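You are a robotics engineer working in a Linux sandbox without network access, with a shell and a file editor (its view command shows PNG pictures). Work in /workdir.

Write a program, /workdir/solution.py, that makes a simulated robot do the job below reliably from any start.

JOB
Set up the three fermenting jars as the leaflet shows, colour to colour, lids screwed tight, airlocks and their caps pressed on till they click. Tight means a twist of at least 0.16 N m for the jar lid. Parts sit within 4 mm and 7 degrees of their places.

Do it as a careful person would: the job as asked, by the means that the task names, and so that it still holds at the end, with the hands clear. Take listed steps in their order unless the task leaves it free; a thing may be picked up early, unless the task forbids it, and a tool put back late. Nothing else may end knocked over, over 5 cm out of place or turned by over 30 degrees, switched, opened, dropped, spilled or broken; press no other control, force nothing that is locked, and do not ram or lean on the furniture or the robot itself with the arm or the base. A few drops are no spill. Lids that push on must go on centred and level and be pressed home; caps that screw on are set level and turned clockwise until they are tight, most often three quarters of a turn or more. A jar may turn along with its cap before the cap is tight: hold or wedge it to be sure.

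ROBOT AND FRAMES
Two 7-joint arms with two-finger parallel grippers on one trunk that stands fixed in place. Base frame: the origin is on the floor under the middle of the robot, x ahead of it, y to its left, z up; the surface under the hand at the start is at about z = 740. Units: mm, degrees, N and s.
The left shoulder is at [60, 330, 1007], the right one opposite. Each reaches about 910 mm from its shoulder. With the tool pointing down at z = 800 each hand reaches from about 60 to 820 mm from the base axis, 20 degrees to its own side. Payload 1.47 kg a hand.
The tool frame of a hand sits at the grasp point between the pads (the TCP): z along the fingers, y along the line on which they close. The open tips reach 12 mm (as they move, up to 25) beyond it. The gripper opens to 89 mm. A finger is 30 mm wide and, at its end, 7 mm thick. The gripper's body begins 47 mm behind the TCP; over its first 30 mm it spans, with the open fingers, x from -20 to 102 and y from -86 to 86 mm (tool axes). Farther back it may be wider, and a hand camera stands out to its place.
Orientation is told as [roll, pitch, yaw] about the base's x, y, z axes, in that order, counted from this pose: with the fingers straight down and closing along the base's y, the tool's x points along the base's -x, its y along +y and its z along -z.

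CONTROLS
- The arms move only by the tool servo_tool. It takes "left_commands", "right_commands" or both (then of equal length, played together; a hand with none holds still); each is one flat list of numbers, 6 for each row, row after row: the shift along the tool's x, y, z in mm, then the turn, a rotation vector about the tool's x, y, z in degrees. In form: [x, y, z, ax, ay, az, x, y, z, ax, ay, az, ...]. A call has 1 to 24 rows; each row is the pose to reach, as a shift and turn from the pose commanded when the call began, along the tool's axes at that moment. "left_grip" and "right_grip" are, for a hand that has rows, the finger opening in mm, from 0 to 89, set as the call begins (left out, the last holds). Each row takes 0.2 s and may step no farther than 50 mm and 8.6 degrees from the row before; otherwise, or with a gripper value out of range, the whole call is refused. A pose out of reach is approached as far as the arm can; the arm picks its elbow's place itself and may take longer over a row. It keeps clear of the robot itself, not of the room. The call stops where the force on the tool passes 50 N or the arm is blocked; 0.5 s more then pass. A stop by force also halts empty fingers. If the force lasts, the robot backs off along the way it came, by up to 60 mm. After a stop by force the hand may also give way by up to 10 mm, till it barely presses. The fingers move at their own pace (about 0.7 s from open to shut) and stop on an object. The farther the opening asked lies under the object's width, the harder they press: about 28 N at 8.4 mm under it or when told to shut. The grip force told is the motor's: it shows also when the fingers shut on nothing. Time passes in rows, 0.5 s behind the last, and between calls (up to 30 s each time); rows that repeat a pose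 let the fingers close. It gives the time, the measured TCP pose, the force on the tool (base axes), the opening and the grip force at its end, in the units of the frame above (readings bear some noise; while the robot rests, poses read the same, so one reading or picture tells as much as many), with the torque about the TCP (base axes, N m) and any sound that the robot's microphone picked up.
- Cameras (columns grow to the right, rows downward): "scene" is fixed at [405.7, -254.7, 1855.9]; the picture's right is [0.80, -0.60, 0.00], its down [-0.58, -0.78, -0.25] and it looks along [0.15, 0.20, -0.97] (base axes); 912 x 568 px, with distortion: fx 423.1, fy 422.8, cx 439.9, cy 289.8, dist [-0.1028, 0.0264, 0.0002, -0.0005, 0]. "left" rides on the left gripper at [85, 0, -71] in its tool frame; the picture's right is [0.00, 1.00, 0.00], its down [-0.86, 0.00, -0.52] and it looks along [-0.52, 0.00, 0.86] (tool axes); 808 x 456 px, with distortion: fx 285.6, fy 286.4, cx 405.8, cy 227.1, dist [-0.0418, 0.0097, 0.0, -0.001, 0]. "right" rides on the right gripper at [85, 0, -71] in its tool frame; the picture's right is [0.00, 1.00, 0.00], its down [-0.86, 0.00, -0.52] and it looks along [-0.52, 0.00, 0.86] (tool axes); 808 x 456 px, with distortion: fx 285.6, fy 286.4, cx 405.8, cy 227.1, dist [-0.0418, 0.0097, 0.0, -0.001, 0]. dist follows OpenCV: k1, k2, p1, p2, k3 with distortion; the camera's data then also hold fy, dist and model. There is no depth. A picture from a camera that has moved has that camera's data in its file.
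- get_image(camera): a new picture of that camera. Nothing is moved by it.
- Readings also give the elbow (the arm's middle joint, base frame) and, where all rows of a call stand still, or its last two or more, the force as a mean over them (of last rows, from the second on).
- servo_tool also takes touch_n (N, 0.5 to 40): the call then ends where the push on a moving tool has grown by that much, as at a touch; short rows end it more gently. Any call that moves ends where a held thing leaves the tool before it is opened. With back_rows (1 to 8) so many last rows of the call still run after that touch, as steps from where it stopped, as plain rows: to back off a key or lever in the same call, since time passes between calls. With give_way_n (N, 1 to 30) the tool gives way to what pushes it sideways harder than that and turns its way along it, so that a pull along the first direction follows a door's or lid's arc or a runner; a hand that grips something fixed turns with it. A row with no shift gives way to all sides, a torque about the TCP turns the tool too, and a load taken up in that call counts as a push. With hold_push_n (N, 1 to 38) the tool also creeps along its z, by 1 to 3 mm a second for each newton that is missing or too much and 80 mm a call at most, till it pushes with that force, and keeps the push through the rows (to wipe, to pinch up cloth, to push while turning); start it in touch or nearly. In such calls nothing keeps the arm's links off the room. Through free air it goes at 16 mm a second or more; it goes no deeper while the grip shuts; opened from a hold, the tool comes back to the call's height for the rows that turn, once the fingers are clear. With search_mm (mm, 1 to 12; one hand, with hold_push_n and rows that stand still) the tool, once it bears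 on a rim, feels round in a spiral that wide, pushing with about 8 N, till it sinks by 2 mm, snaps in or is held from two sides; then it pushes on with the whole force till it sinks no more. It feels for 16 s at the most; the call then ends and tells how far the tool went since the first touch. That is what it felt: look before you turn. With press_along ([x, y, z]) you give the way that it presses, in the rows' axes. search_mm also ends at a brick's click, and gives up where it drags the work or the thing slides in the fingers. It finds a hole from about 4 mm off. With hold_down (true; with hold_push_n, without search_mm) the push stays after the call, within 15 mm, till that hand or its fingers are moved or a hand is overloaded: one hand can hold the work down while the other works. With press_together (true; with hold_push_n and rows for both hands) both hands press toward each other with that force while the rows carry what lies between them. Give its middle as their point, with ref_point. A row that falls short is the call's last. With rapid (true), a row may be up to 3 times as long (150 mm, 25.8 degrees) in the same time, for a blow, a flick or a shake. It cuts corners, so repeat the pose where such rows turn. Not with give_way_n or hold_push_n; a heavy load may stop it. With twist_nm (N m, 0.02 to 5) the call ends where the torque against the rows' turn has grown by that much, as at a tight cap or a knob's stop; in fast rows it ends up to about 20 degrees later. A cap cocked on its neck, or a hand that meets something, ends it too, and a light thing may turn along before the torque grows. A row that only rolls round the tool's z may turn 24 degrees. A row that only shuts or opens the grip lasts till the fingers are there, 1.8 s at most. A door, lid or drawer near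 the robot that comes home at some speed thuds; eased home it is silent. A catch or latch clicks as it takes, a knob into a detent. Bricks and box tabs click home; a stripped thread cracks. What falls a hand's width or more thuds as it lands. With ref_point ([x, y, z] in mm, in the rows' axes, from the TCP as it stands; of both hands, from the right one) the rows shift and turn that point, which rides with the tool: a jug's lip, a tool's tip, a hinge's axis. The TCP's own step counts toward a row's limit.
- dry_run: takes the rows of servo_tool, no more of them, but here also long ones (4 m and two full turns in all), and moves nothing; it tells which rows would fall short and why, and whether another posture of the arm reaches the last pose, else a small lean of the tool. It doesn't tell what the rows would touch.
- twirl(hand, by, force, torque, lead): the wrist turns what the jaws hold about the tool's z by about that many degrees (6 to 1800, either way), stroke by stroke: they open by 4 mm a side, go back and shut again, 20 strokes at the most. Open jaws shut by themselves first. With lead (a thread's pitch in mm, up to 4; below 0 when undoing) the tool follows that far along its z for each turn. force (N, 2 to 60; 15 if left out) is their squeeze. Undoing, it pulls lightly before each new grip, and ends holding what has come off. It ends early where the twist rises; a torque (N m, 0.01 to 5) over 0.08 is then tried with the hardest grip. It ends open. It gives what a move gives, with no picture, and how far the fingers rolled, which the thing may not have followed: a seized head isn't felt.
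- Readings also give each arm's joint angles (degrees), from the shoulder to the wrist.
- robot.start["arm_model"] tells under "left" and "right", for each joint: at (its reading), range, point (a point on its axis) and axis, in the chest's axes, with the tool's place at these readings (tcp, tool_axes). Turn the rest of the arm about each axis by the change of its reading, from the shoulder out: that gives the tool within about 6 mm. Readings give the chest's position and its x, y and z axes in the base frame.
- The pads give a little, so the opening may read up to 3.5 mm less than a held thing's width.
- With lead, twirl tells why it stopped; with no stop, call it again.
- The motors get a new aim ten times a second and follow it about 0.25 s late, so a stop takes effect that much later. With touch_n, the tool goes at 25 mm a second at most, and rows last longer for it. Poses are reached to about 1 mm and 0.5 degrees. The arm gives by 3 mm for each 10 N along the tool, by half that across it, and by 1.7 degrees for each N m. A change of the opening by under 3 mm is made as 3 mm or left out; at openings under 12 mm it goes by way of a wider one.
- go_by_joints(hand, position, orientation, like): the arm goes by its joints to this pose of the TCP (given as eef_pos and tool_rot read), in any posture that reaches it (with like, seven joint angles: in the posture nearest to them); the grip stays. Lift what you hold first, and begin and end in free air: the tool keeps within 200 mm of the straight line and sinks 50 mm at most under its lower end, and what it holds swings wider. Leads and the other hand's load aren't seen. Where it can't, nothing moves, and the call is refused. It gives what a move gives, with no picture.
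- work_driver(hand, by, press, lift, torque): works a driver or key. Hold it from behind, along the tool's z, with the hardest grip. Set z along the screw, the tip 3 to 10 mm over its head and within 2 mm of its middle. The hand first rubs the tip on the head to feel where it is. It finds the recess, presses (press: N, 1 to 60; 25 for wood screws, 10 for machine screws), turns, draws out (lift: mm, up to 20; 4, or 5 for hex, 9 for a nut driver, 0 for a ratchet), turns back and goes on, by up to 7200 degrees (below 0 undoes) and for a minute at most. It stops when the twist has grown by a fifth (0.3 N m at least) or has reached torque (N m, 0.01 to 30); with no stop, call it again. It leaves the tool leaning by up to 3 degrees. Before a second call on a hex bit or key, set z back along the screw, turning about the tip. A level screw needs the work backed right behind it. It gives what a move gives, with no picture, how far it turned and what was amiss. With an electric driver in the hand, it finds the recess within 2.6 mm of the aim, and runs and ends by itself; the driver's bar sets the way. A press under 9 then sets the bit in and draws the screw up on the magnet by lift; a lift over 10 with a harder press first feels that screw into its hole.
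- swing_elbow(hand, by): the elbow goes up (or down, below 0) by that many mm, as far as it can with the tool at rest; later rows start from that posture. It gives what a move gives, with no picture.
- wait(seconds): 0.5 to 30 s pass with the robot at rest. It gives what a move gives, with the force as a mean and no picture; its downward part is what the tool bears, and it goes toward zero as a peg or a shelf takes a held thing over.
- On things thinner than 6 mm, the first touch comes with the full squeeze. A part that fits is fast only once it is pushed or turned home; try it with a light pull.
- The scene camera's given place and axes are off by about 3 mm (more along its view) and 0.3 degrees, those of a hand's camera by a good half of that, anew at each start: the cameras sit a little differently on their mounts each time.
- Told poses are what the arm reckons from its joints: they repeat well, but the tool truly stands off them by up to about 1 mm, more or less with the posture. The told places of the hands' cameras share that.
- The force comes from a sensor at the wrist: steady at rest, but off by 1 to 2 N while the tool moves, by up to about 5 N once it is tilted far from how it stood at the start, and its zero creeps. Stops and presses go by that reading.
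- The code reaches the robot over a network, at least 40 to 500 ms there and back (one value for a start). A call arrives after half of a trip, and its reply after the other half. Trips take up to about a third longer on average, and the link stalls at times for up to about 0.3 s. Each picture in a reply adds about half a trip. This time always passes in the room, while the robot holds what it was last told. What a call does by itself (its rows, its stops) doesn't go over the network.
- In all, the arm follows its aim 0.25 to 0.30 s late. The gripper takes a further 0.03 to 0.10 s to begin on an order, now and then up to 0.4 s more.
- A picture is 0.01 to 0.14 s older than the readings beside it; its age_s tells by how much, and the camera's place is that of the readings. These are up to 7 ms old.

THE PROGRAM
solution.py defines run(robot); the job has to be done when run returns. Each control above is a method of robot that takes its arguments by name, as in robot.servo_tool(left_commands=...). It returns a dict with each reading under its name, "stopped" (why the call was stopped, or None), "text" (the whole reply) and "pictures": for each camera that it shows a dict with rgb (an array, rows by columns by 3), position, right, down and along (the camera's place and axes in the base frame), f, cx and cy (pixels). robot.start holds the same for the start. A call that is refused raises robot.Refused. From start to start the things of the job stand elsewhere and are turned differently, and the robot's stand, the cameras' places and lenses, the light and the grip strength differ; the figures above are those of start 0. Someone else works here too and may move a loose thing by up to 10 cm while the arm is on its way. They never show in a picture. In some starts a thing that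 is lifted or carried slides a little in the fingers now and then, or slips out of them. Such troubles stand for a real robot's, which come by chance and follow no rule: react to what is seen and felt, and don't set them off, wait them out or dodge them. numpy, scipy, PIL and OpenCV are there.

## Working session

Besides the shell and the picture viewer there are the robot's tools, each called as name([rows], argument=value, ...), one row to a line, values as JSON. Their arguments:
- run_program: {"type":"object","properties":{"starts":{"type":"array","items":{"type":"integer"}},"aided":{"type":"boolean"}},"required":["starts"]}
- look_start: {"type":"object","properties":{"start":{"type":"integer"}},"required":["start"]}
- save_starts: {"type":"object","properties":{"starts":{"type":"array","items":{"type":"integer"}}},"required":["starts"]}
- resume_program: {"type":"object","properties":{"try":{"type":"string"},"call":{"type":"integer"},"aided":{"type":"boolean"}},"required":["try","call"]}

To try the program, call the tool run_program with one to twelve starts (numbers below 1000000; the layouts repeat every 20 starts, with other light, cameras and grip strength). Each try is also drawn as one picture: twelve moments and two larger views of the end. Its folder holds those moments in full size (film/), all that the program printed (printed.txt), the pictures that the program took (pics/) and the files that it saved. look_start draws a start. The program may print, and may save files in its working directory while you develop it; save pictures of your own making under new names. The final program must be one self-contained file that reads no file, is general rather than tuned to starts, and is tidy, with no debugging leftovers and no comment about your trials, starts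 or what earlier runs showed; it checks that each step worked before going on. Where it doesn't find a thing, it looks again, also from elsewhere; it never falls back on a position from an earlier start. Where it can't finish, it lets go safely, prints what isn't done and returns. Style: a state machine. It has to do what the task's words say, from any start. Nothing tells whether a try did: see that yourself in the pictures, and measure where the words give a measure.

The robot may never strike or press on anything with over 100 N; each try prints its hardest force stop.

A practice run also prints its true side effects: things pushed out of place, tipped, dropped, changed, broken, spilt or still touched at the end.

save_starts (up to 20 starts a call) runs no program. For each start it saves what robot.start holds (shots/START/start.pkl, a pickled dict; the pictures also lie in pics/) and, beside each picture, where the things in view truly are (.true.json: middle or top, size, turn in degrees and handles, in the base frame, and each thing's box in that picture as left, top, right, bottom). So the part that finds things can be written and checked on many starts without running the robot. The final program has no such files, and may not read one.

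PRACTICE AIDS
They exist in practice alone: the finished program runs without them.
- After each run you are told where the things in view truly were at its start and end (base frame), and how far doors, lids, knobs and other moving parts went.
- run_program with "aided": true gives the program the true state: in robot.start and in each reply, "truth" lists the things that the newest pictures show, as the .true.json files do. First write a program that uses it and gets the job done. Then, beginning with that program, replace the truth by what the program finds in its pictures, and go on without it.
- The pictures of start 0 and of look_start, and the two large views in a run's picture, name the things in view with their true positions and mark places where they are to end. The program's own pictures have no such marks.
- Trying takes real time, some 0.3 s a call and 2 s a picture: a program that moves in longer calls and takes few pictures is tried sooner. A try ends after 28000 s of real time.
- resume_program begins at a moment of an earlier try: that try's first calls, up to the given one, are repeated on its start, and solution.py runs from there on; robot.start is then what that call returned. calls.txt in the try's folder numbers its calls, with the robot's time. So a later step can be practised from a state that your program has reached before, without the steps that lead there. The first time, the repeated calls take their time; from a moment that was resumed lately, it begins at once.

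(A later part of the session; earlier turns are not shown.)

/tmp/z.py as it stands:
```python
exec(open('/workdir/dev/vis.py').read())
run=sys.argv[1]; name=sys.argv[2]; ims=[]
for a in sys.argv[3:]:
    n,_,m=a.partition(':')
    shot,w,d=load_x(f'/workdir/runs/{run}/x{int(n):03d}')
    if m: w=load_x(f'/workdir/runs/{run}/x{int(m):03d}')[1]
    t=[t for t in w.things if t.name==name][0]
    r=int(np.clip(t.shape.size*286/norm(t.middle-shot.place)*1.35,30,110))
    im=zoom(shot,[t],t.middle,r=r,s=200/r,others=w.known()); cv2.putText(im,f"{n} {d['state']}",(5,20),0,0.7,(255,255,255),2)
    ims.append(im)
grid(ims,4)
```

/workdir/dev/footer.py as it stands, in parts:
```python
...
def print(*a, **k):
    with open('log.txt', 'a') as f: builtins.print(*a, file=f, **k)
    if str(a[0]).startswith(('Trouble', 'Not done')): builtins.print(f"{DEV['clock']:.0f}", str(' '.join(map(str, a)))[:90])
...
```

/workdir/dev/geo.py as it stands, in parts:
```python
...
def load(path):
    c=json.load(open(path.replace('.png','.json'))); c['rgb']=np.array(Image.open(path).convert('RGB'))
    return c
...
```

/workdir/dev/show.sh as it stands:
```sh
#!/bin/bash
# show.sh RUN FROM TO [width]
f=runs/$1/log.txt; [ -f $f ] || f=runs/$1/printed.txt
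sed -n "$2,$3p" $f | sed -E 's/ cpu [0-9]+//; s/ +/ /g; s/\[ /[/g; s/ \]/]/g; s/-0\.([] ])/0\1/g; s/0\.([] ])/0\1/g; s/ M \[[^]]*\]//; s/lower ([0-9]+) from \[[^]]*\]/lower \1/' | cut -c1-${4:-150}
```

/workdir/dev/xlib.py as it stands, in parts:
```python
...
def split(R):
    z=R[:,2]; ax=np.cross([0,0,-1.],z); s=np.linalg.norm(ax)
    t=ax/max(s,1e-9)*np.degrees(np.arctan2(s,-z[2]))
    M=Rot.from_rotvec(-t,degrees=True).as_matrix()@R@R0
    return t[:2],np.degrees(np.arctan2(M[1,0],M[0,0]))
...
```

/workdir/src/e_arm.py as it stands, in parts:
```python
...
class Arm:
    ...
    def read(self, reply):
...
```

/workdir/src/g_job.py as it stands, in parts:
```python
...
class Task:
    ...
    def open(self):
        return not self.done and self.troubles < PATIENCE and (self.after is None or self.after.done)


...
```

```bash
cd /workdir && export OMP_NUM_THREADS=1 && dev/show.sh 019_start20 375 452 150 | grep -v "elbow\|lower\|in hand" ; cat > /tmp/jars.py <<'E'
exec(open('/workdir/dev/vis.py').read())
import re
# all 3-view searches for a jar
cases=[]
for run in sorted(glob.glob('/workdir/runs/01[5-9]_*')):
    fs=sorted(glob.glob(f'{run}/x*.pkl')); st=[f.split('_')[-1][:-4] for f in fs]
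    for i in range(len(fs)-3):
        if st[i:i+3]==['search']*3 and (i==0 or st[i-1]!='search') and st[i+3]!='search':
            d=pickle.load(open(fs[i],'rb'))
            if d['part'] in (3,4,5): cases.append((run,i+1))
print([(r[14:],i) for r,i in cases])
pickle.dump(cases,open('/tmp/jarcases.pkl','wb'))
E
python3 /tmp/jars.py
```

```text
 1116 grasp r [749. -96.8 861.8] yaw -165 lean 15 o 24.0 j [17, 47, 4, 70, -5, 48, 7]
 1122 carry r [603.7 -188.6 904.3] yaw -99 lean 15 o 24.0 j [-5, 18, 17, 107, 11, 51, -77]
 1127 seat r [603.9 -188.6 874.] yaw -99 lean 14 o 24.0 j [-5, 21, 16, 109, 10, 46, -77]
 x119 sits tamper True 0.35
 1132 verify r [604.6 -185.8 942.6] yaw -99 lean 0 o 33.2 j [2, 20, 14, 96, -5, 65, -62]
 x122 sits slate True 0.46
 x122 sits tamper True 0.45
 1148 inspect r [620.8 -50.3 1000.1] yaw -34 lean 0 o 33.2 j [7, 35, 30, 67, -17, 82, -111]
== 1148 cabbage jar at [389.8 379.3 767.7] -> stand: left w 55.4 cost 0.2 leans [5, 5] psi [-8, 37] VIA [438. 39.8 767.8]
 x123 measure cabbage jar True 0.33 moved [1.4 0.2 0] [0 0 0.2]
 1157 approach l [402.6 379.4 838.9] yaw 180 lean 5 o 69.2 j [-15, -8, 8, 148, 0, 45, -9]
 1163 grasp l [405.2 379.8 774.3] yaw -180 lean 5 o 56.0 j [-15, 3, 7, 150, -2, 32, -7]
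 1175 set_down l [415.3 40.3 839.8] yaw 180 lean 6 o 65.6 j [7, 13, 31, 125, -5, 48, 41]
 seek cabbage jar [401. 39.] 0.41 TIPPED 90
 1192 search l [399.5 40.2 960.2] yaw -101 lean 0 o 88.4 j [-11, -6, 50, 122, 5, 62, 116]
== 1192 cabbage jar at [401.4 39.4 767.7] -> stand: left w 55.4 cost 3.1 leans [55, 35] psi [66, 31] VIA [400 40 740]
 x128 measure cabbage jar True 0.23 moved [-0.3 0.7 0] [0 0 0.2]
 x128 measure weight True 0.51 moved [-0.9 0.9 0] [0 0 0]
 1205 approach l [394.1 39.9 831.7] yaw 180 lean 55 o 69.6 j [-49, -20, 102, 148, -99, 26, 152]
 1211 grasp l [391.8 39.9 765.9] yaw -180 lean 55 o 56.0 j [-64, -35, 120, 142, -106, 21, 172]
 1227 set_down l [399.3 39.9 852.1] yaw 180 lean 35 o 65.6 j [-120, -32, 146, 100, 31, 89, 14]
 straighten [-120 -32. 146. 100 31. 89. 14.] -> l [480.1 279.3 1069.9] yaw -180 lean 0 o 65.6 j [3, -11, 4, 112, 1, 79, 6]
 seek cabbage jar [402. 40] 0.54
 1249 search l [400.3 40.3 960.4] yaw -101 lean 0 o 88.4 j [20, -4, 20, 122, 2, 61, 119]
== 1249 cabbage jar at [401.8 39.9 778.] -> stand: left w 55.4 cost 0.5 leans [15, 15] psi [35, 103]
 x133 measure cabbage jar True 0.32 moved [-0.2 -0.1 0] [0 0 1.]
 1260 approach l [403.6 39.8 862.3] yaw 180 lean 15 o 69.6 j [17, 14, 20, 118, 5, 62, 34]
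 1266 grasp l [404.6 39.9 798.] yaw -179 lean 15 o 56.4 j [18, 20, 19, 121, 3, 51, 36]
 1273 carry l [638.9 28.2 840] yaw -99 lean 15 o 56.0 j [18, 40, 7, 82, 12, 54, 97]
 1277 seat l [641.3 29.7 843.9] yaw -99 lean 16 o 56.0 j [17, 41, 8, 82, 13, 55, 96]
 1282 seat l [634.9 25.8 848.3] yaw -99 lean 10 o 56.0 j [21, 40, 5, 81, 8, 57, 101]
 1287 seat l [640.4 23.7 846.4] yaw -99 lean 10 o 56.0 j [22, 41, 4, 79, 8, 57, 102]
Trouble: the cabbage jar does not go in
 1313 recover l [620.7 -49.5 998.5] yaw -94 lean 0 o 56.0 j [33, 53, 3, 32, -2, 95, 120]
 1316 carry l [637. 25.9 847.4] yaw -99 lean 9 o 56.0 j [21, 40, 6, 81, 6, 56, 104]
 1321 seat l [634. 24.2 852.6] yaw -99 lean 9 o 56.0 j [21, 40, 6, 80, 5, 58, 104]
 1326 seat l [639.4 26.7 851.9] yaw -99 lean 8 o 56.0 j [22, 41, 5, 79, 5, 58, 104]
 1331 seat l [633.9 29.7 851.7] yaw -99 lean 8 o 56.0 j [21, 40, 5, 80, 6, 58, 103]
 x147 measure stand True 0.59 moved [0.2 -1.4 0] [0 0 0]
Trouble: the cabbage jar does not go in
 1356 recover l [620.5 -48.4 1003.7] yaw -94 lean 0 o 56.0 j [33, 53, 4, 31, -3, 96, 121]
 1368 set_down l [401.3 41.4 875.1] yaw -180 lean 8 o 65.6 j [22, 7, 17, 123, 4, 56, 36]
 seek cabbage jar [401. 40] 0.54
 1383 search l [400.1 40.7 960.2] yaw -101 lean 0 o 88.4 j [13, -4, 27, 122, 2, 61, 118]
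== 1383 cabbage jar at [400.9 40.4 778.] -> stand: left w 55.4 cost 0.5 leans [15, 15] psi [35, 103]
 x152 measure cabbage jar True 0.33 moved [0 0.2 0] [0 0 1.]
 1393 approach l [403.6 39.5 862.1] yaw -180 lean 15 o 69.6 j [10, 14, 27, 118, 3, 62, 36]
[('015_start6', 24), ('017_start9', 299), ('017_start9', 303), ('017_start9', 307), ('017_start9', 311), ('017_start9', 317), ('018_start13', 25), ('018_start17', 22), ('018_start18', 18), ('019_start20', 18), ('019_start20', 23), ('019_start20', 42), ('019_start20', 53), ('019_start20', 74), ('019_start20', 125), ('019_start20', 130), ('019_start20', 149)]
```

```bash
cd /workdir && export OMP_NUM_THREADS=1 && dev/show.sh 019_start20 409 436 190 | grep -v "elbow"; dev/show.sh 019_start20 448 480 190 | grep -v "elbow"; python3 /tmp/z.py 019_start20 "cabbage jar" 130:133 131:133 133 134 135 136 141 142
```

```text
 1249 search l [400.3 40.3 960.4] yaw -101 lean 0 o 88.4 j [20, -4, 20, 122, 2, 61, 119]
== 1249 cabbage jar at [401.8 39.9 778.] -> stand: left w 55.4 cost 0.5 leans [15, 15] psi [35, 103]
 x133 measure cabbage jar True 0.32 moved [-0.2 -0.1 0] [0 0 1.]
 1260 approach l [403.6 39.8 862.3] yaw 180 lean 15 o 69.6 j [17, 14, 20, 118, 5, 62, 34]
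 lower 5 to [0.4 0.1 0.3] touch False F [-0.8 0 -0.5] o 69.6
 1266 grasp l [404.6 39.9 798.] yaw -179 lean 15 o 56.4 j [18, 20, 19, 121, 3, 51, 36]
 1273 carry l [638.9 28.2 840] yaw -99 lean 15 o 56.0 j [18, 40, 7, 82, 12, 54, 97]
 x134 in hand cabbage jar [1.1 0 4.2 0 0.7 0] score 0.32
 lower 6 to [-0.3 0.4 30.7] touch True part-goal [1.6 2.3 20.7] F [-2.4 0.8 -2.3] o 56.0
 1277 seat l [641.3 29.7 843.9] yaw -99 lean 16 o 56.0 j [17, 41, 8, 82, 13, 55, 96]
 x135 in hand cabbage jar [-0.1 0.3 3.5 0.1 -5. 0] score 0.39
 lower 6 to [1.5 0.2 19.3] touch True part-goal [-0.9 0.2 9.3] F [2.6 -0.7 -3.5] o 56.0
 1282 seat l [634.9 25.8 848.3] yaw -99 lean 10 o 56.0 j [21, 40, 5, 81, 8, 57, 101]
 x136 in hand cabbage jar [0 0 -0.1 0 -0.7 0] score 0.38
 lower 6 to [0.7 0.3 28.1] touch True part-goal [3.3 -2.2 18.1] F [-1.2 0.2 -2.3] o 56.0
 1287 seat l [640.4 23.7 846.4] yaw -99 lean 10 o 56.0 j [22, 41, 4, 79, 8, 57, 102]
 x137 in hand cabbage jar [0 0.1 -0.1 0 -0.6 0] score 0.38
 lower 6 to [-0.1 0.2 27.6] touch True part-goal [-0.3 3.9 17.6] F [-1.4 -0.2 -2.3] o 56.0
Trouble: the cabbage jar does not go in
 1313 recover l [620.7 -49.5 998.5] yaw -94 lean 0 o 56.0 j [33, 53, 3, 32, -2, 95, 120]
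 1316 carry l [637. 25.9 847.4] yaw -99 lean 9 o 56.0 j [21, 40, 6, 81, 6, 56, 104]
 x141 in hand cabbage jar [-0.6 0.1 5.2 0 -0.9 0] score 0.40
 lower 6 to [0.5 0.9 24.7] touch True part-goal [-1.6 -1.5 14.7] F [0.3 1.5 -3.] o 56.0
 1321 seat l [634. 24.2 852.6] yaw -99 lean 9 o 56.0 j [21, 40, 6, 80, 5, 58, 104]
 x142 in hand cabbage jar [-0.2 -0.1 -0.1 0 -0.1 0] score 0.37
 lower 6 to [0.5 -1. 28.3] touch True part-goal [4.3 -0.2 18.3] F [-0.7 0.2 -2.2] o 56.0
 1326 seat l [639.4 26.7 851.9] yaw -99 lean 8 o 56.0 j [22, 41, 5, 79, 5, 58, 104]
 x143 in hand cabbage jar [0.1 0 0.2 0 0 0] score 0.40
 1383 search l [400.1 40.7 960.2] yaw -101 lean 0 o 88.4 j [13, -4, 27, 122, 2, 61, 118]
== 1383 cabbage jar at [400.9 40.4 778.] -> stand: left w 55.4 cost 0.5 leans [15, 15] psi [35, 103]
 x152 measure cabbage jar True 0.33 moved [0 0.2 0] [0 0 1.]
 1393 approach l [403.6 39.5 862.1] yaw -180 lean 15 o 69.6 j [10, 14, 27, 118, 3, 62, 36]
 lower 5 to [-0.2 0.6 0.1] touch False F [-0.9 0.3 -0.5] o 69.6
 1399 grasp l [403.3 41.1 797.8] yaw -179 lean 15 o 56.4 j [12, 21, 26, 121, 0, 52, 38]
 1406 carry l [637.6 28. 839.5] yaw -99 lean 15 o 56.4 j [13, 41, 14, 83, 6, 53, 101]
 x153 in hand cabbage jar [-1.3 0.2 0.3 0 0 0] score 0.38
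 lower 6 to [0.7 -0.4 28.6] touch True part-goal [2.5 2.9 18.6] F [-1.2 0.1 -1.9] o 56.0
 1410 seat l [639. 32.4 839.4] yaw -99 lean 15 o 56.0 j [12, 41, 14, 83, 6, 54, 100]
 x154 in hand cabbage jar [0.2 0.1 0.7 0.1 0.4 -0.1] score 0.37
 lower 6 to [1.9 0.6 25.7] touch True part-goal [-1.6 -0.6 15.7] F [1.7 0.3 -2.2] o 56.0
 1415 seat l [633.2 28.1 839.5] yaw -99 lean 16 o 56.0 j [12, 40, 14, 84, 7, 53, 100]
 x155 in hand cabbage jar [0.1 0 -0.3 0.1 0.1 -0.1] score 0.36
 lower 6 to [-0.8 -0.5 27.8] touch True part-goal [3.1 -1.8 17.8] F [-1.1 0.5 -3.] o 56.0
 1420 seat l [640.2 27.1 839.5] yaw -99 lean 15 o 56.0 j [13, 41, 14, 83, 7, 53, 100]
 x156 in hand cabbage jar [0 0.1 -0.1 0 0.2 0] score 0.37
 lower 6 to [0 -2.3 26.] touch True part-goal [-1.4 0.6 16.1] F [-0.8 -1.7 -2.1] o 56.0
Trouble: the cabbage jar does not go in
 1446 recover l [620.8 -48.8 994.1] yaw -94 lean 0 o 56.0 j [34, 51, 0, 37, 1, 92, 120]
 x160 in hand cabbage jar [0 -0.1 0.7 0 -0.1 0] score 0.46
 lower 4 to [-0.1 -0.6 5.8] touch True part-goal [-237. 15. -12.2] F [-0.9 0.3 -3.] o 56.0
 1458 set_down l [404. 39.8 863.3] yaw -180 lean 16 o 64.8 j [23, 13, 13, 117, 7, 62, 32]
MB 319.235588125
 1462 finish l [470.5 459.4 1010.4] yaw -162 lean 0 o 64.8 j [-3, -9, -14, 119, -2, 70, 2]
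Not done: the cabbage jar for the stand.
Not done: the weight for the cabbage jar.
Not done: the green lid for the cabbage jar.
Not done: the green airlock for the green lid.
Not done: the bell for the green airlock.
Not done: the green cap for the green airlock.
```

View /tmp/s.png

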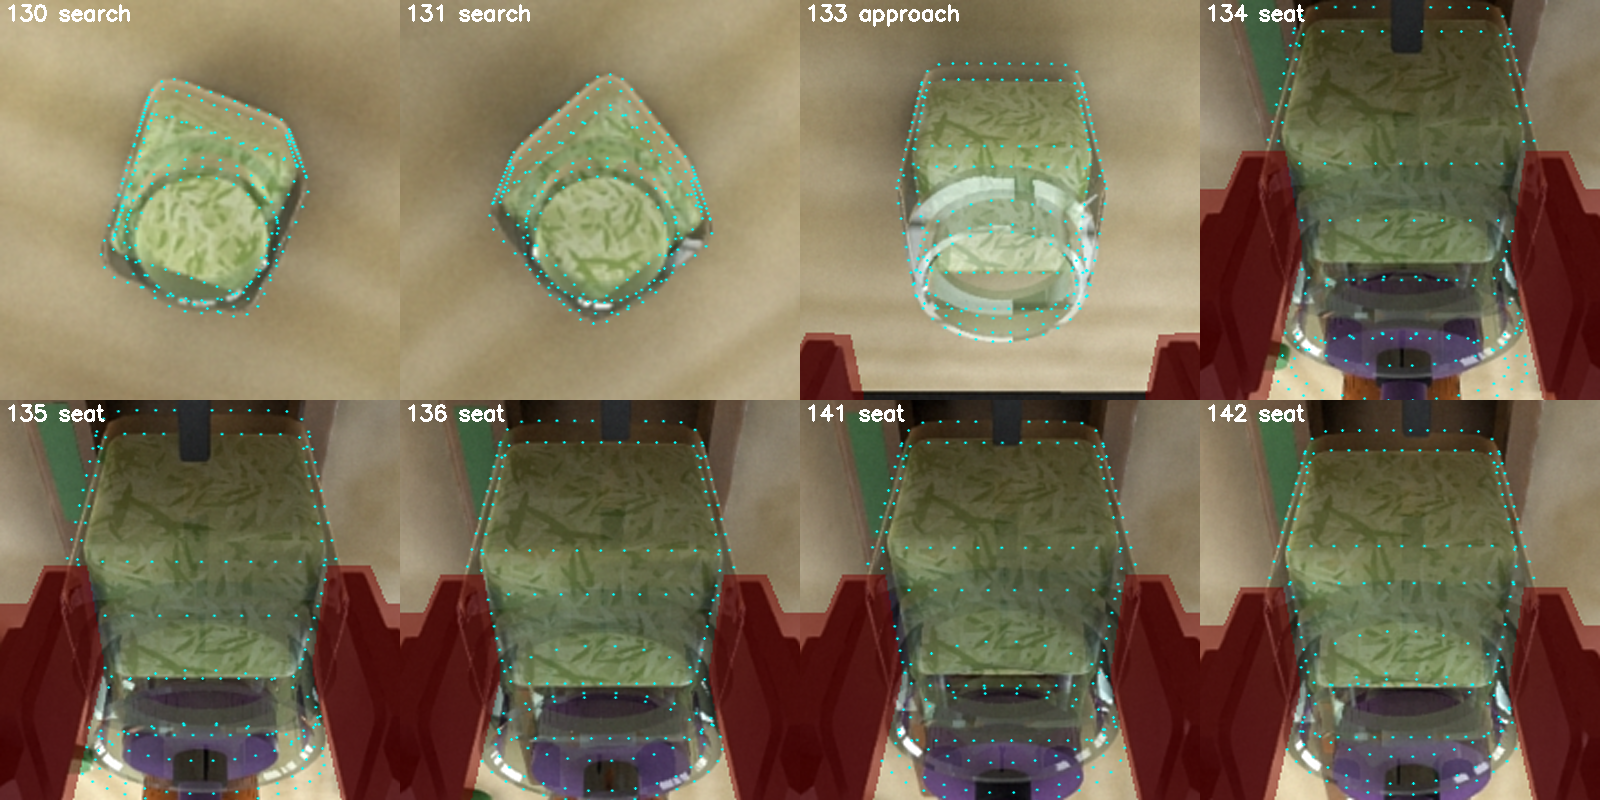

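```bash
cd /workdir; wc -l src/*; cat src/a_base* src/b_shapes*
```

```text
  117 src/a_base.py
  265 src/b_shapes.py
  404 src/c_vision.py
  220 src/d_world.py
  373 src/e_arm.py
  254 src/f_plan.py
  469 src/g_job.py
 2102 total
"""Sets up three fermenting jars as the leaflet shows.

The job is a state machine (class Job). It surveys the table with the hand cameras, calibrates
them on what it has found, and works through the leaflet: jars, weights, lids, airlock cups,
bells, caps, slate and tamper. Each part is looked at, picked, checked in the hand, fitted and
checked in its place. Parts that no single grip can take to their place are first set down nearer.

Units are mm, degrees and N. Poses are 4 x 4 matrices in the base frame.
"""
import itertools
from collections import Counter, namedtuple
from contextlib import suppress
from dataclasses import dataclass
from functools import cache, cached_property

import cv2
import numpy as np
from scipy.spatial.transform import Rotation

TABLE = 740.0
UP = np.array([0.0, 0.0, 1.0])
TOOL_DOWN = np.diag([-1.0, 1.0, -1.0])


class Trouble(Exception):
    """A step did not go as planned."""


# ---------------------------------------------------------------- geometry

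def turn(vector):
    return Rotation.from_rotvec(np.asarray(vector, float), degrees=True).as_matrix()


def turn_vector(matrix):
    return Rotation.from_matrix(matrix).as_rotvec(degrees=True)


def orthogonal(matrix):
    left, _, right = np.linalg.svd(matrix)
    return left @ right


def pose(place=(0, 0, 0), axes=None):
    result = np.eye(4)
    result[:3, 3] = place
    if axes is not None:
        result[:3, :3] = axes
    return result


def upright(place, yaw=0.0):
    return pose(place, turn(UP * yaw))


def inverse(frame):
    return pose(-frame[:3, :3].T @ frame[:3, 3], frame[:3, :3].T)


def apply(frame, points):
    return np.asarray(points, float) @ frame[:3, :3].T + frame[:3, 3]


def shifted(frame, by):
    return pose(frame[:3, 3] + by, frame[:3, :3])


def nudged(frame, step):
    """The frame after a shift and a turn (six numbers) along its own axes."""
    return frame @ pose(step[:3], turn(step[3:]))


def turned_about(frame, point, yaw):
    return upright(point, yaw) @ pose(-point) @ frame


def step_between(start, end):
    change = inverse(start) @ end
    return np.r_[change[:3, 3], turn_vector(change[:3, :3])]


def norm(vectors):
    return np.linalg.norm(vectors, axis=-1)


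def unit(vectors):
    return vectors / np.maximum(norm(vectors), 1e-9)[..., None]


def wrap(angle, period=360.0):
    return (angle + period / 2) % period - period / 2


def heading(vector):
    return np.degrees(np.arctan2(vector[..., 1], vector[..., 0]))


def towards(angle):
    return np.array([np.cos(np.radians(angle)), np.sin(np.radians(angle)), 0.0])


def angle_between(first, second):
    return np.degrees(np.arccos(np.clip(np.sum(unit(first) * unit(second), -1), -1, 1)))


def swing(start, end):
    """The smallest turn that takes one direction to another, as a rotation vector."""
    return unit(np.cross(start, end)) * angle_between(start, end)


def tool_axes(yaw, lean=(0, 0, 0)):
    return turn(lean) @ turn(UP * yaw) @ TOOL_DOWN


def yaw_and_lean(axes):
    lean = swing(-UP, axes[:, 2])
    return heading(-(turn(-lean) @ axes)[:, 0]), lean


# ---------------------------------------------------------------- shapes

# A solid is a rectangle (core: its half sizes) widened by a radius that varies with the height.
Solid = namedtuple("Solid", "profile core centre glass")
Spots = namedtuple("Spots", "colour points low high", defaults=[-2, 2])


def turned(*profile, glass=False):
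    return Solid(np.array(profile, float), np.zeros(2), np.zeros(2), glass)


def block(size, low, high, corner=0.5, centre=(0, 0), glass=False):
    return Solid(np.array([(corner, low), (corner, high)], float), np.array(size) / 2 - corner,
                 np.array(centre, float), glass)


def circle(radius, height, centre=(0, 0)):
    return Solid(np.array([(radius, height)], float), np.zeros(2), np.array(centre, float), False)


def oblong(size, height, centre=(0, 0)):
    return Solid(np.array([(0.5, height)]), np.array(size) / 2 - 0.5, np.array(centre, float), False)


def dots(radius, height, count=6):
    return [radius * towards(angle) + UP * height for angle in np.arange(count) * 360 / count]


def rims(solid, spacing):
    """Points and tangents along the level edges of a solid."""
    for radius, height in solid.profile:
        middle = np.r_[solid.centre, height]
        core = np.r_[solid.core, 0]
        count = 4 * int(np.clip(round(1.6 * radius / spacing), 1 if core.any() else 3, 10))
        for angle in (np.arange(count if radius > 2 else 0) + 0.5) * 360 / count:
            out = towards(angle)
            yield middle + np.sign(out) * core + radius * out, np.cross(UP, out)
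        for angle in (0, 90, 180, 270):
            out, along = towards(angle), towards(angle + 90)
            half = abs(along @ core)
            count = int(2 * half / spacing + 0.5)
            for share in (np.arange(count) + 0.5) / max(count, 1) * 2 - 1:
                yield middle + out * (abs(out @ core) + radius) + along * half * share, along


def flanks(solid, eye, spacing):
    """Points and tangents along the sides of a solid's silhouette, as seen from the eye."""
    corners = list(itertools.product((-1, 1), repeat=2)) if solid.core.any() else [(0, 0)]
    for (low_radius, low), (high_radius, high) in zip(solid.profile, solid.profile[1:]):
        count = int((high - low) / spacing + 0.5)
        shares = (np.arange(count)[:, None] + 0.5) / max(count, 1)
        for corner in corners if count else ():
            middle = np.r_[solid.centre + solid.core * corner, 0]
            radius = low_radius + (high_radius - low_radius) * (eye[2] - low) / (high - low)
            distance = norm((eye - middle)[:2])
            for side in (-1, 1) if abs(radius) < distance else ():
                out = towards(heading(eye - middle) + side * np.degrees(np.arccos(radius / distance)))
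                if np.all(out[:2] * corner >= 0):
                    start = middle + low_radius * out + UP * low
                    line = middle + high_radius * out + UP * high - start
                    yield start + shares * line, np.tile(unit(line), (count, 1))


class Shape:
    """Solids, coloured spots and further edges on them (marks).

    Spots may name the range of elevations (as sines) from which they show.
    The rest is how it is laid out on the table, the falls are turns in which it may come to lie.
    The landings are how it may be set down; a flat shape drops back to its rest from a slant.
    The period is the smallest turn about its z after which it looks the same, 0 if it is round.
    A smooth shape shows no edges but its silhouette.
    """

    def __init__(self, solids, spots, marks=(), rest=np.eye(4), falls=(), flat=False, period=0,
                 smooth=False, spacing=4.0):
        self.solids, self.rest, self.period = solids, rest, period
        self.smooth, self.spacing = smooth, spacing
        self.spots = [Spots(colour, np.array(points, float), *sines) for colour, points, *sines in spots]
        edges = [edge for solid in (*solids, *marks) for edge in rims(solid, spacing)]
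        self.points, self.tangents = np.array(edges).transpose(1, 0, 2)
        self.middle = (self.points.min(0) + self.points.max(0)) / 2
        self.size = norm(self.points - self.middle).max()
        self.falls = [self.resting(turn(fall)) for fall in falls]
        self.landings = [rest] + [self.resting(turn((0, tilt, 0))) for tilt in (25, 50, 90) if flat]

    def resting(self, axes):
        """The pose with given axes in which it touches a table, with its middle over the origin."""
        return pose(-np.r_[(axes @ self.middle)[:2], (self.points @ axes[2]).min()], axes)

    @cached_property
    def slants(self):
        """Poses in which it may be propped against something."""
        return [self.resting(turn((0, tilt, 0)) @ turn(UP * yaw)) for tilt in range(18, 163, 18)
                for yaw in np.linspace(0, self.period, max(1, self.period // 30), endpoint=False)]

    def tipped(self, frame):
        """By how much it leans otherwise than it was laid out."""
        return abs(angle_between(frame[2, :3], UP) - angle_between(self.rest[2, :3], UP))

    def spots_from(self, direction):
        return [spots[:2] for spots in self.spots if spots.low <= unit(direction)[2] <= spots.high]

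    def edges(self, eye):
        sides = [side for solid in self.solids for side in flanks(solid, eye, self.spacing)]
        return [np.concatenate(parts) for parts in zip((self.points, self.tangents), *sides)]

    def hides(self, points):
        hidden = np.zeros(points.shape[:-1], bool)
        height = points[..., 2]
        for solid in self.solids:
            if not solid.glass:
                radii, heights = solid.profile.T
                out = (np.abs(points[..., :2] - solid.centre) - solid.core).clip(0)
                hidden |= ((norm(out) < np.interp(height, heights, radii) - 0.3)
                           & (height > heights[0] + 0.1) & (height < heights[-1] - 0.1))
        return hidden

    def distance(self, points):
        """How far points lie outside the shape; below zero within it."""
        distance = np.inf
        for solid in self.solids:
            radii, heights = solid.profile.T
            out = norm((np.abs(points[..., :2] - solid.centre) - solid.core).clip(0)) - radii.max()
            over = np.maximum(heights[0] - points[..., 2], points[..., 2] - heights[-1])
            own = np.hypot(out.clip(0), over.clip(0)) + np.minimum(np.maximum(out, over), 0)
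            distance = np.minimum(distance, own)
        return distance


ON_SIDE, UPSIDE_DOWN = (0, 90, 0), (0, 180, 0)
COLOURS = ("green", "purple", "orange")
FILLINGS = {"green": "cabbage", "purple": "beetroot", "orange": "carrot"}
POCKETS = {"green": -76.0, "purple": 0.0, "orange": 76.0}
SLOT, HOLE = -138.0, 136.3

STAND = Shape(
    [block((334, 88.3), 0, 29.5, centre=(0, -4.9))],
    [(colour, [(POCKETS[colour] + x, -40, 30) for x in (-16, 0, 16)])
     for colour in ("purple", "green", "orange")]
    + [("brown", [(x, y, 30) for x in (-160, -114, 114, 160) for y in (-35, 28)])],
    [*(oblong((58.4, 58.4), 29.5, (x, 0)) for x in POCKETS.values()),
     *(oblong((48, 10), 29.8, (x, -40)) for x in POCKETS.values()),
     oblong((42, 22.2), 29.5, (SLOT, 0)), circle(16.7, 29.5, (HOLE, 0))],
    period=360, spacing=8)
RACK = Shape(
    [block((194.5, 43.2), 0, 15.5)], [("shade", [(x, 0, 14) for x in (-70, 0, 70)])],
    [circle(5.2, 15.5, (x, 0)) for x in (-70, 0, 70)], period=180, spacing=7)
LEAFLET = Shape([block((420, 2), 0, 300)], [], rest=pose((0, 0, 2), turn((-30, 0, 0))),
                period=360, spacing=12)
WEIGHT = Shape(
    [turned((18, 1.5), (18, 9)), turned((6.9, 9), (6.9, 23.7))],
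    [("stone", dots(12, 10) + [(0, 0, 24)])], falls=[(0, 127, 0)], flat=True, spacing=3)
BELL = Shape(
    [turned((9.4, 0), (9.4, 30.6))],
    [("white", dots(3.5, 31), 0.5), ("white", [(0, 0, z) for z in range(5, 26, 4)], -0.7, 0.7),
     ("white", dots(8, 0, 3), -2, -0.7), ("black", dots(2.5, 0, 9), -2, -0.6)],
    [circle(6.3, 0), circle(9.4, 27.3), circle(9.4, 28.3)], falls=[ON_SIDE, UPSIDE_DOWN], spacing=3)
SLATE = Shape(
    [block((39.6, 19.8), 0, 21.8), block((45.6, 5.8), 22.3, 59.8)],
    [("black", [(x, 0, z) for x in (-15, 0, 15) for z in (30, 54)])],
    falls=[ON_SIDE, (100, 0, 0)], period=180)
TAMPER = Shape(
    [turned((14.8, 0), (14.8, 35.5), (9, 46)), turned((9, 46), (9, 97.7)),
     turned((9, 97.7), (12, 104), (12, 110.3), (8, 117))],
    [("walnut", [(0, 0, z) for z in (10, 30, 55, 80, 105)])], falls=[(0, 92, 0)], smooth=True)


def jar_shape(colour):
    return Shape(
        [block((50, 50), 6, 45.5, 3.5), block((55.5, 55.5), 0, 59.3, 9, glass=True),
         turned((23.2, 67), (23.2, 76), glass=True)],
        [(FILLINGS[colour], list(itertools.product((-18, 18), (-18, 18), (14, 28, 42))))],
        [circle(20, 75)], falls=[ON_SIDE], period=90, spacing=5)


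def lid_shape(colour):
    return Shape([turned((26, 0), (26, 14.8)), turned((9, 14.8), (9, 22.5))],
                 [(colour, dots(19, 14.5, 8)), ("black", [(0, 0, 20)])],
                 [circle(4.8, 22.5), circle(23.7, 0)], falls=[ON_SIDE, UPSIDE_DOWN], flat=True)


def cup_shape(colour):
    return Shape(
        [turned((4.2, 0), (4.2, 10)), turned((6.8, 10), (6.8, 21.8)),
         turned((6.8, 21.8), (16.8, 26.7), (16.8, 71.8))],
        [(colour, [(0, 0, z) for z in (4, 10, 16, 22, 46)] + dots(11, 27, 4) + dots(11, 68, 4))],
        [circle(16.8, 64)], rest=pose((-36, 0, 17), turn(ON_SIDE)), falls=[UPSIDE_DOWN], spacing=3)


def cap_shape(colour):
    return Shape([turned((19.7, 0), (19.7, 11.5))], [(colour, dots(14, 12) + [(0, 0, 12)])],
                 [circle(17.3, 0)], falls=[ON_SIDE, UPSIDE_DOWN], flat=True, spacing=3)


class Thing:
    def __init__(self, name, shape):
        self.name, self.shape = name, shape
        self.pose, self.score = None, 0.0
        self.refuted = []

    @property
    def middle(self):
        return apply(self.pose, self.shape.middle)

    @property
    def tipped(self):
        return self.shape.tipped(self.pose)

    @property
    def fallen(self):
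        return self.tipped > 45

    def distance(self, points):
        return self.shape.distance(apply(inverse(self.pose), points))

    def trust(self, frame):
        """How much a fit counts; less for each one like it that has proved wrong."""
        return 0.7 ** sum(norm(frame[:3, 3] - wrong[:3, 3]) < 25 and frame[:3, 2] @ wrong[:3, 2] > 0.9
                          for wrong in self.refuted)


# ---------------------------------------------------------------- the hand

CAMERA_MOUNT = pose((85, 0, -70.5), turn((0, -31.1, 0)) @ turn((0, 0, 90)))


def fingertip(opening):
    """How far the fingers reach beyond the TCP."""
    return np.sqrt(55 ** 2 - (opening - 17) ** 2 / 4) - 29.8


def prism(across, corners):
    """The corners (2 x 2 x 2 x 3) of a piece with four given corners in the tool's y and z."""
    return np.array([[(x, *corner) for corner in corners] for x in across], float).reshape(2, 2, 2, 3)


def box(across, along, deep):
    return prism(across, list(itertools.product(along, deep)))


def finger_pieces(opening):
    half, tip = opening / 2, fingertip(opening)
    elbow = (57 + opening / 3, -28 - opening * 0.42)
    pieces = [box((-15, 15), (half, half + 7), (tip - 13, tip)),
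              box((-15, 15), (half, half + 13), (tip - 37, tip - 13)),
              box((-12, 12), (half + 2, half + 20), (tip - 58, tip - 37)),
              prism((-10, 10), [(half + 6, tip - 50), (half + 20, tip - 38), (15, -80), elbow])]
    return pieces + [piece * (1, -1, 1) for piece in pieces]


BODY_PIECES = [box((-22, 33), (-38, 38), (-65, -45)), box((-38, 38), (-56, 56), (-150, -65)),
               box((-57, -30), (-18, 18), (-115, -78)), box((33, 116), (-18, 18), (-100, -58))]


def skin(piece, spacing):
    """Points all over the surface of a piece."""
    shares = [np.linspace(0, 1, 2 + int(norm(np.diff(piece, axis=axis)).max() / spacing))
              for axis in range(3)]
    weights = [np.stack([1 - share, share], 1) for share in shares]
    lattice = np.einsum("ia,jb,kc,abcd->ijkd", *weights, piece)
    outer = np.ones(lattice.shape[:3], bool)
    outer[1:-1, 1:-1, 1:-1] = False
    return lattice[outer]
```

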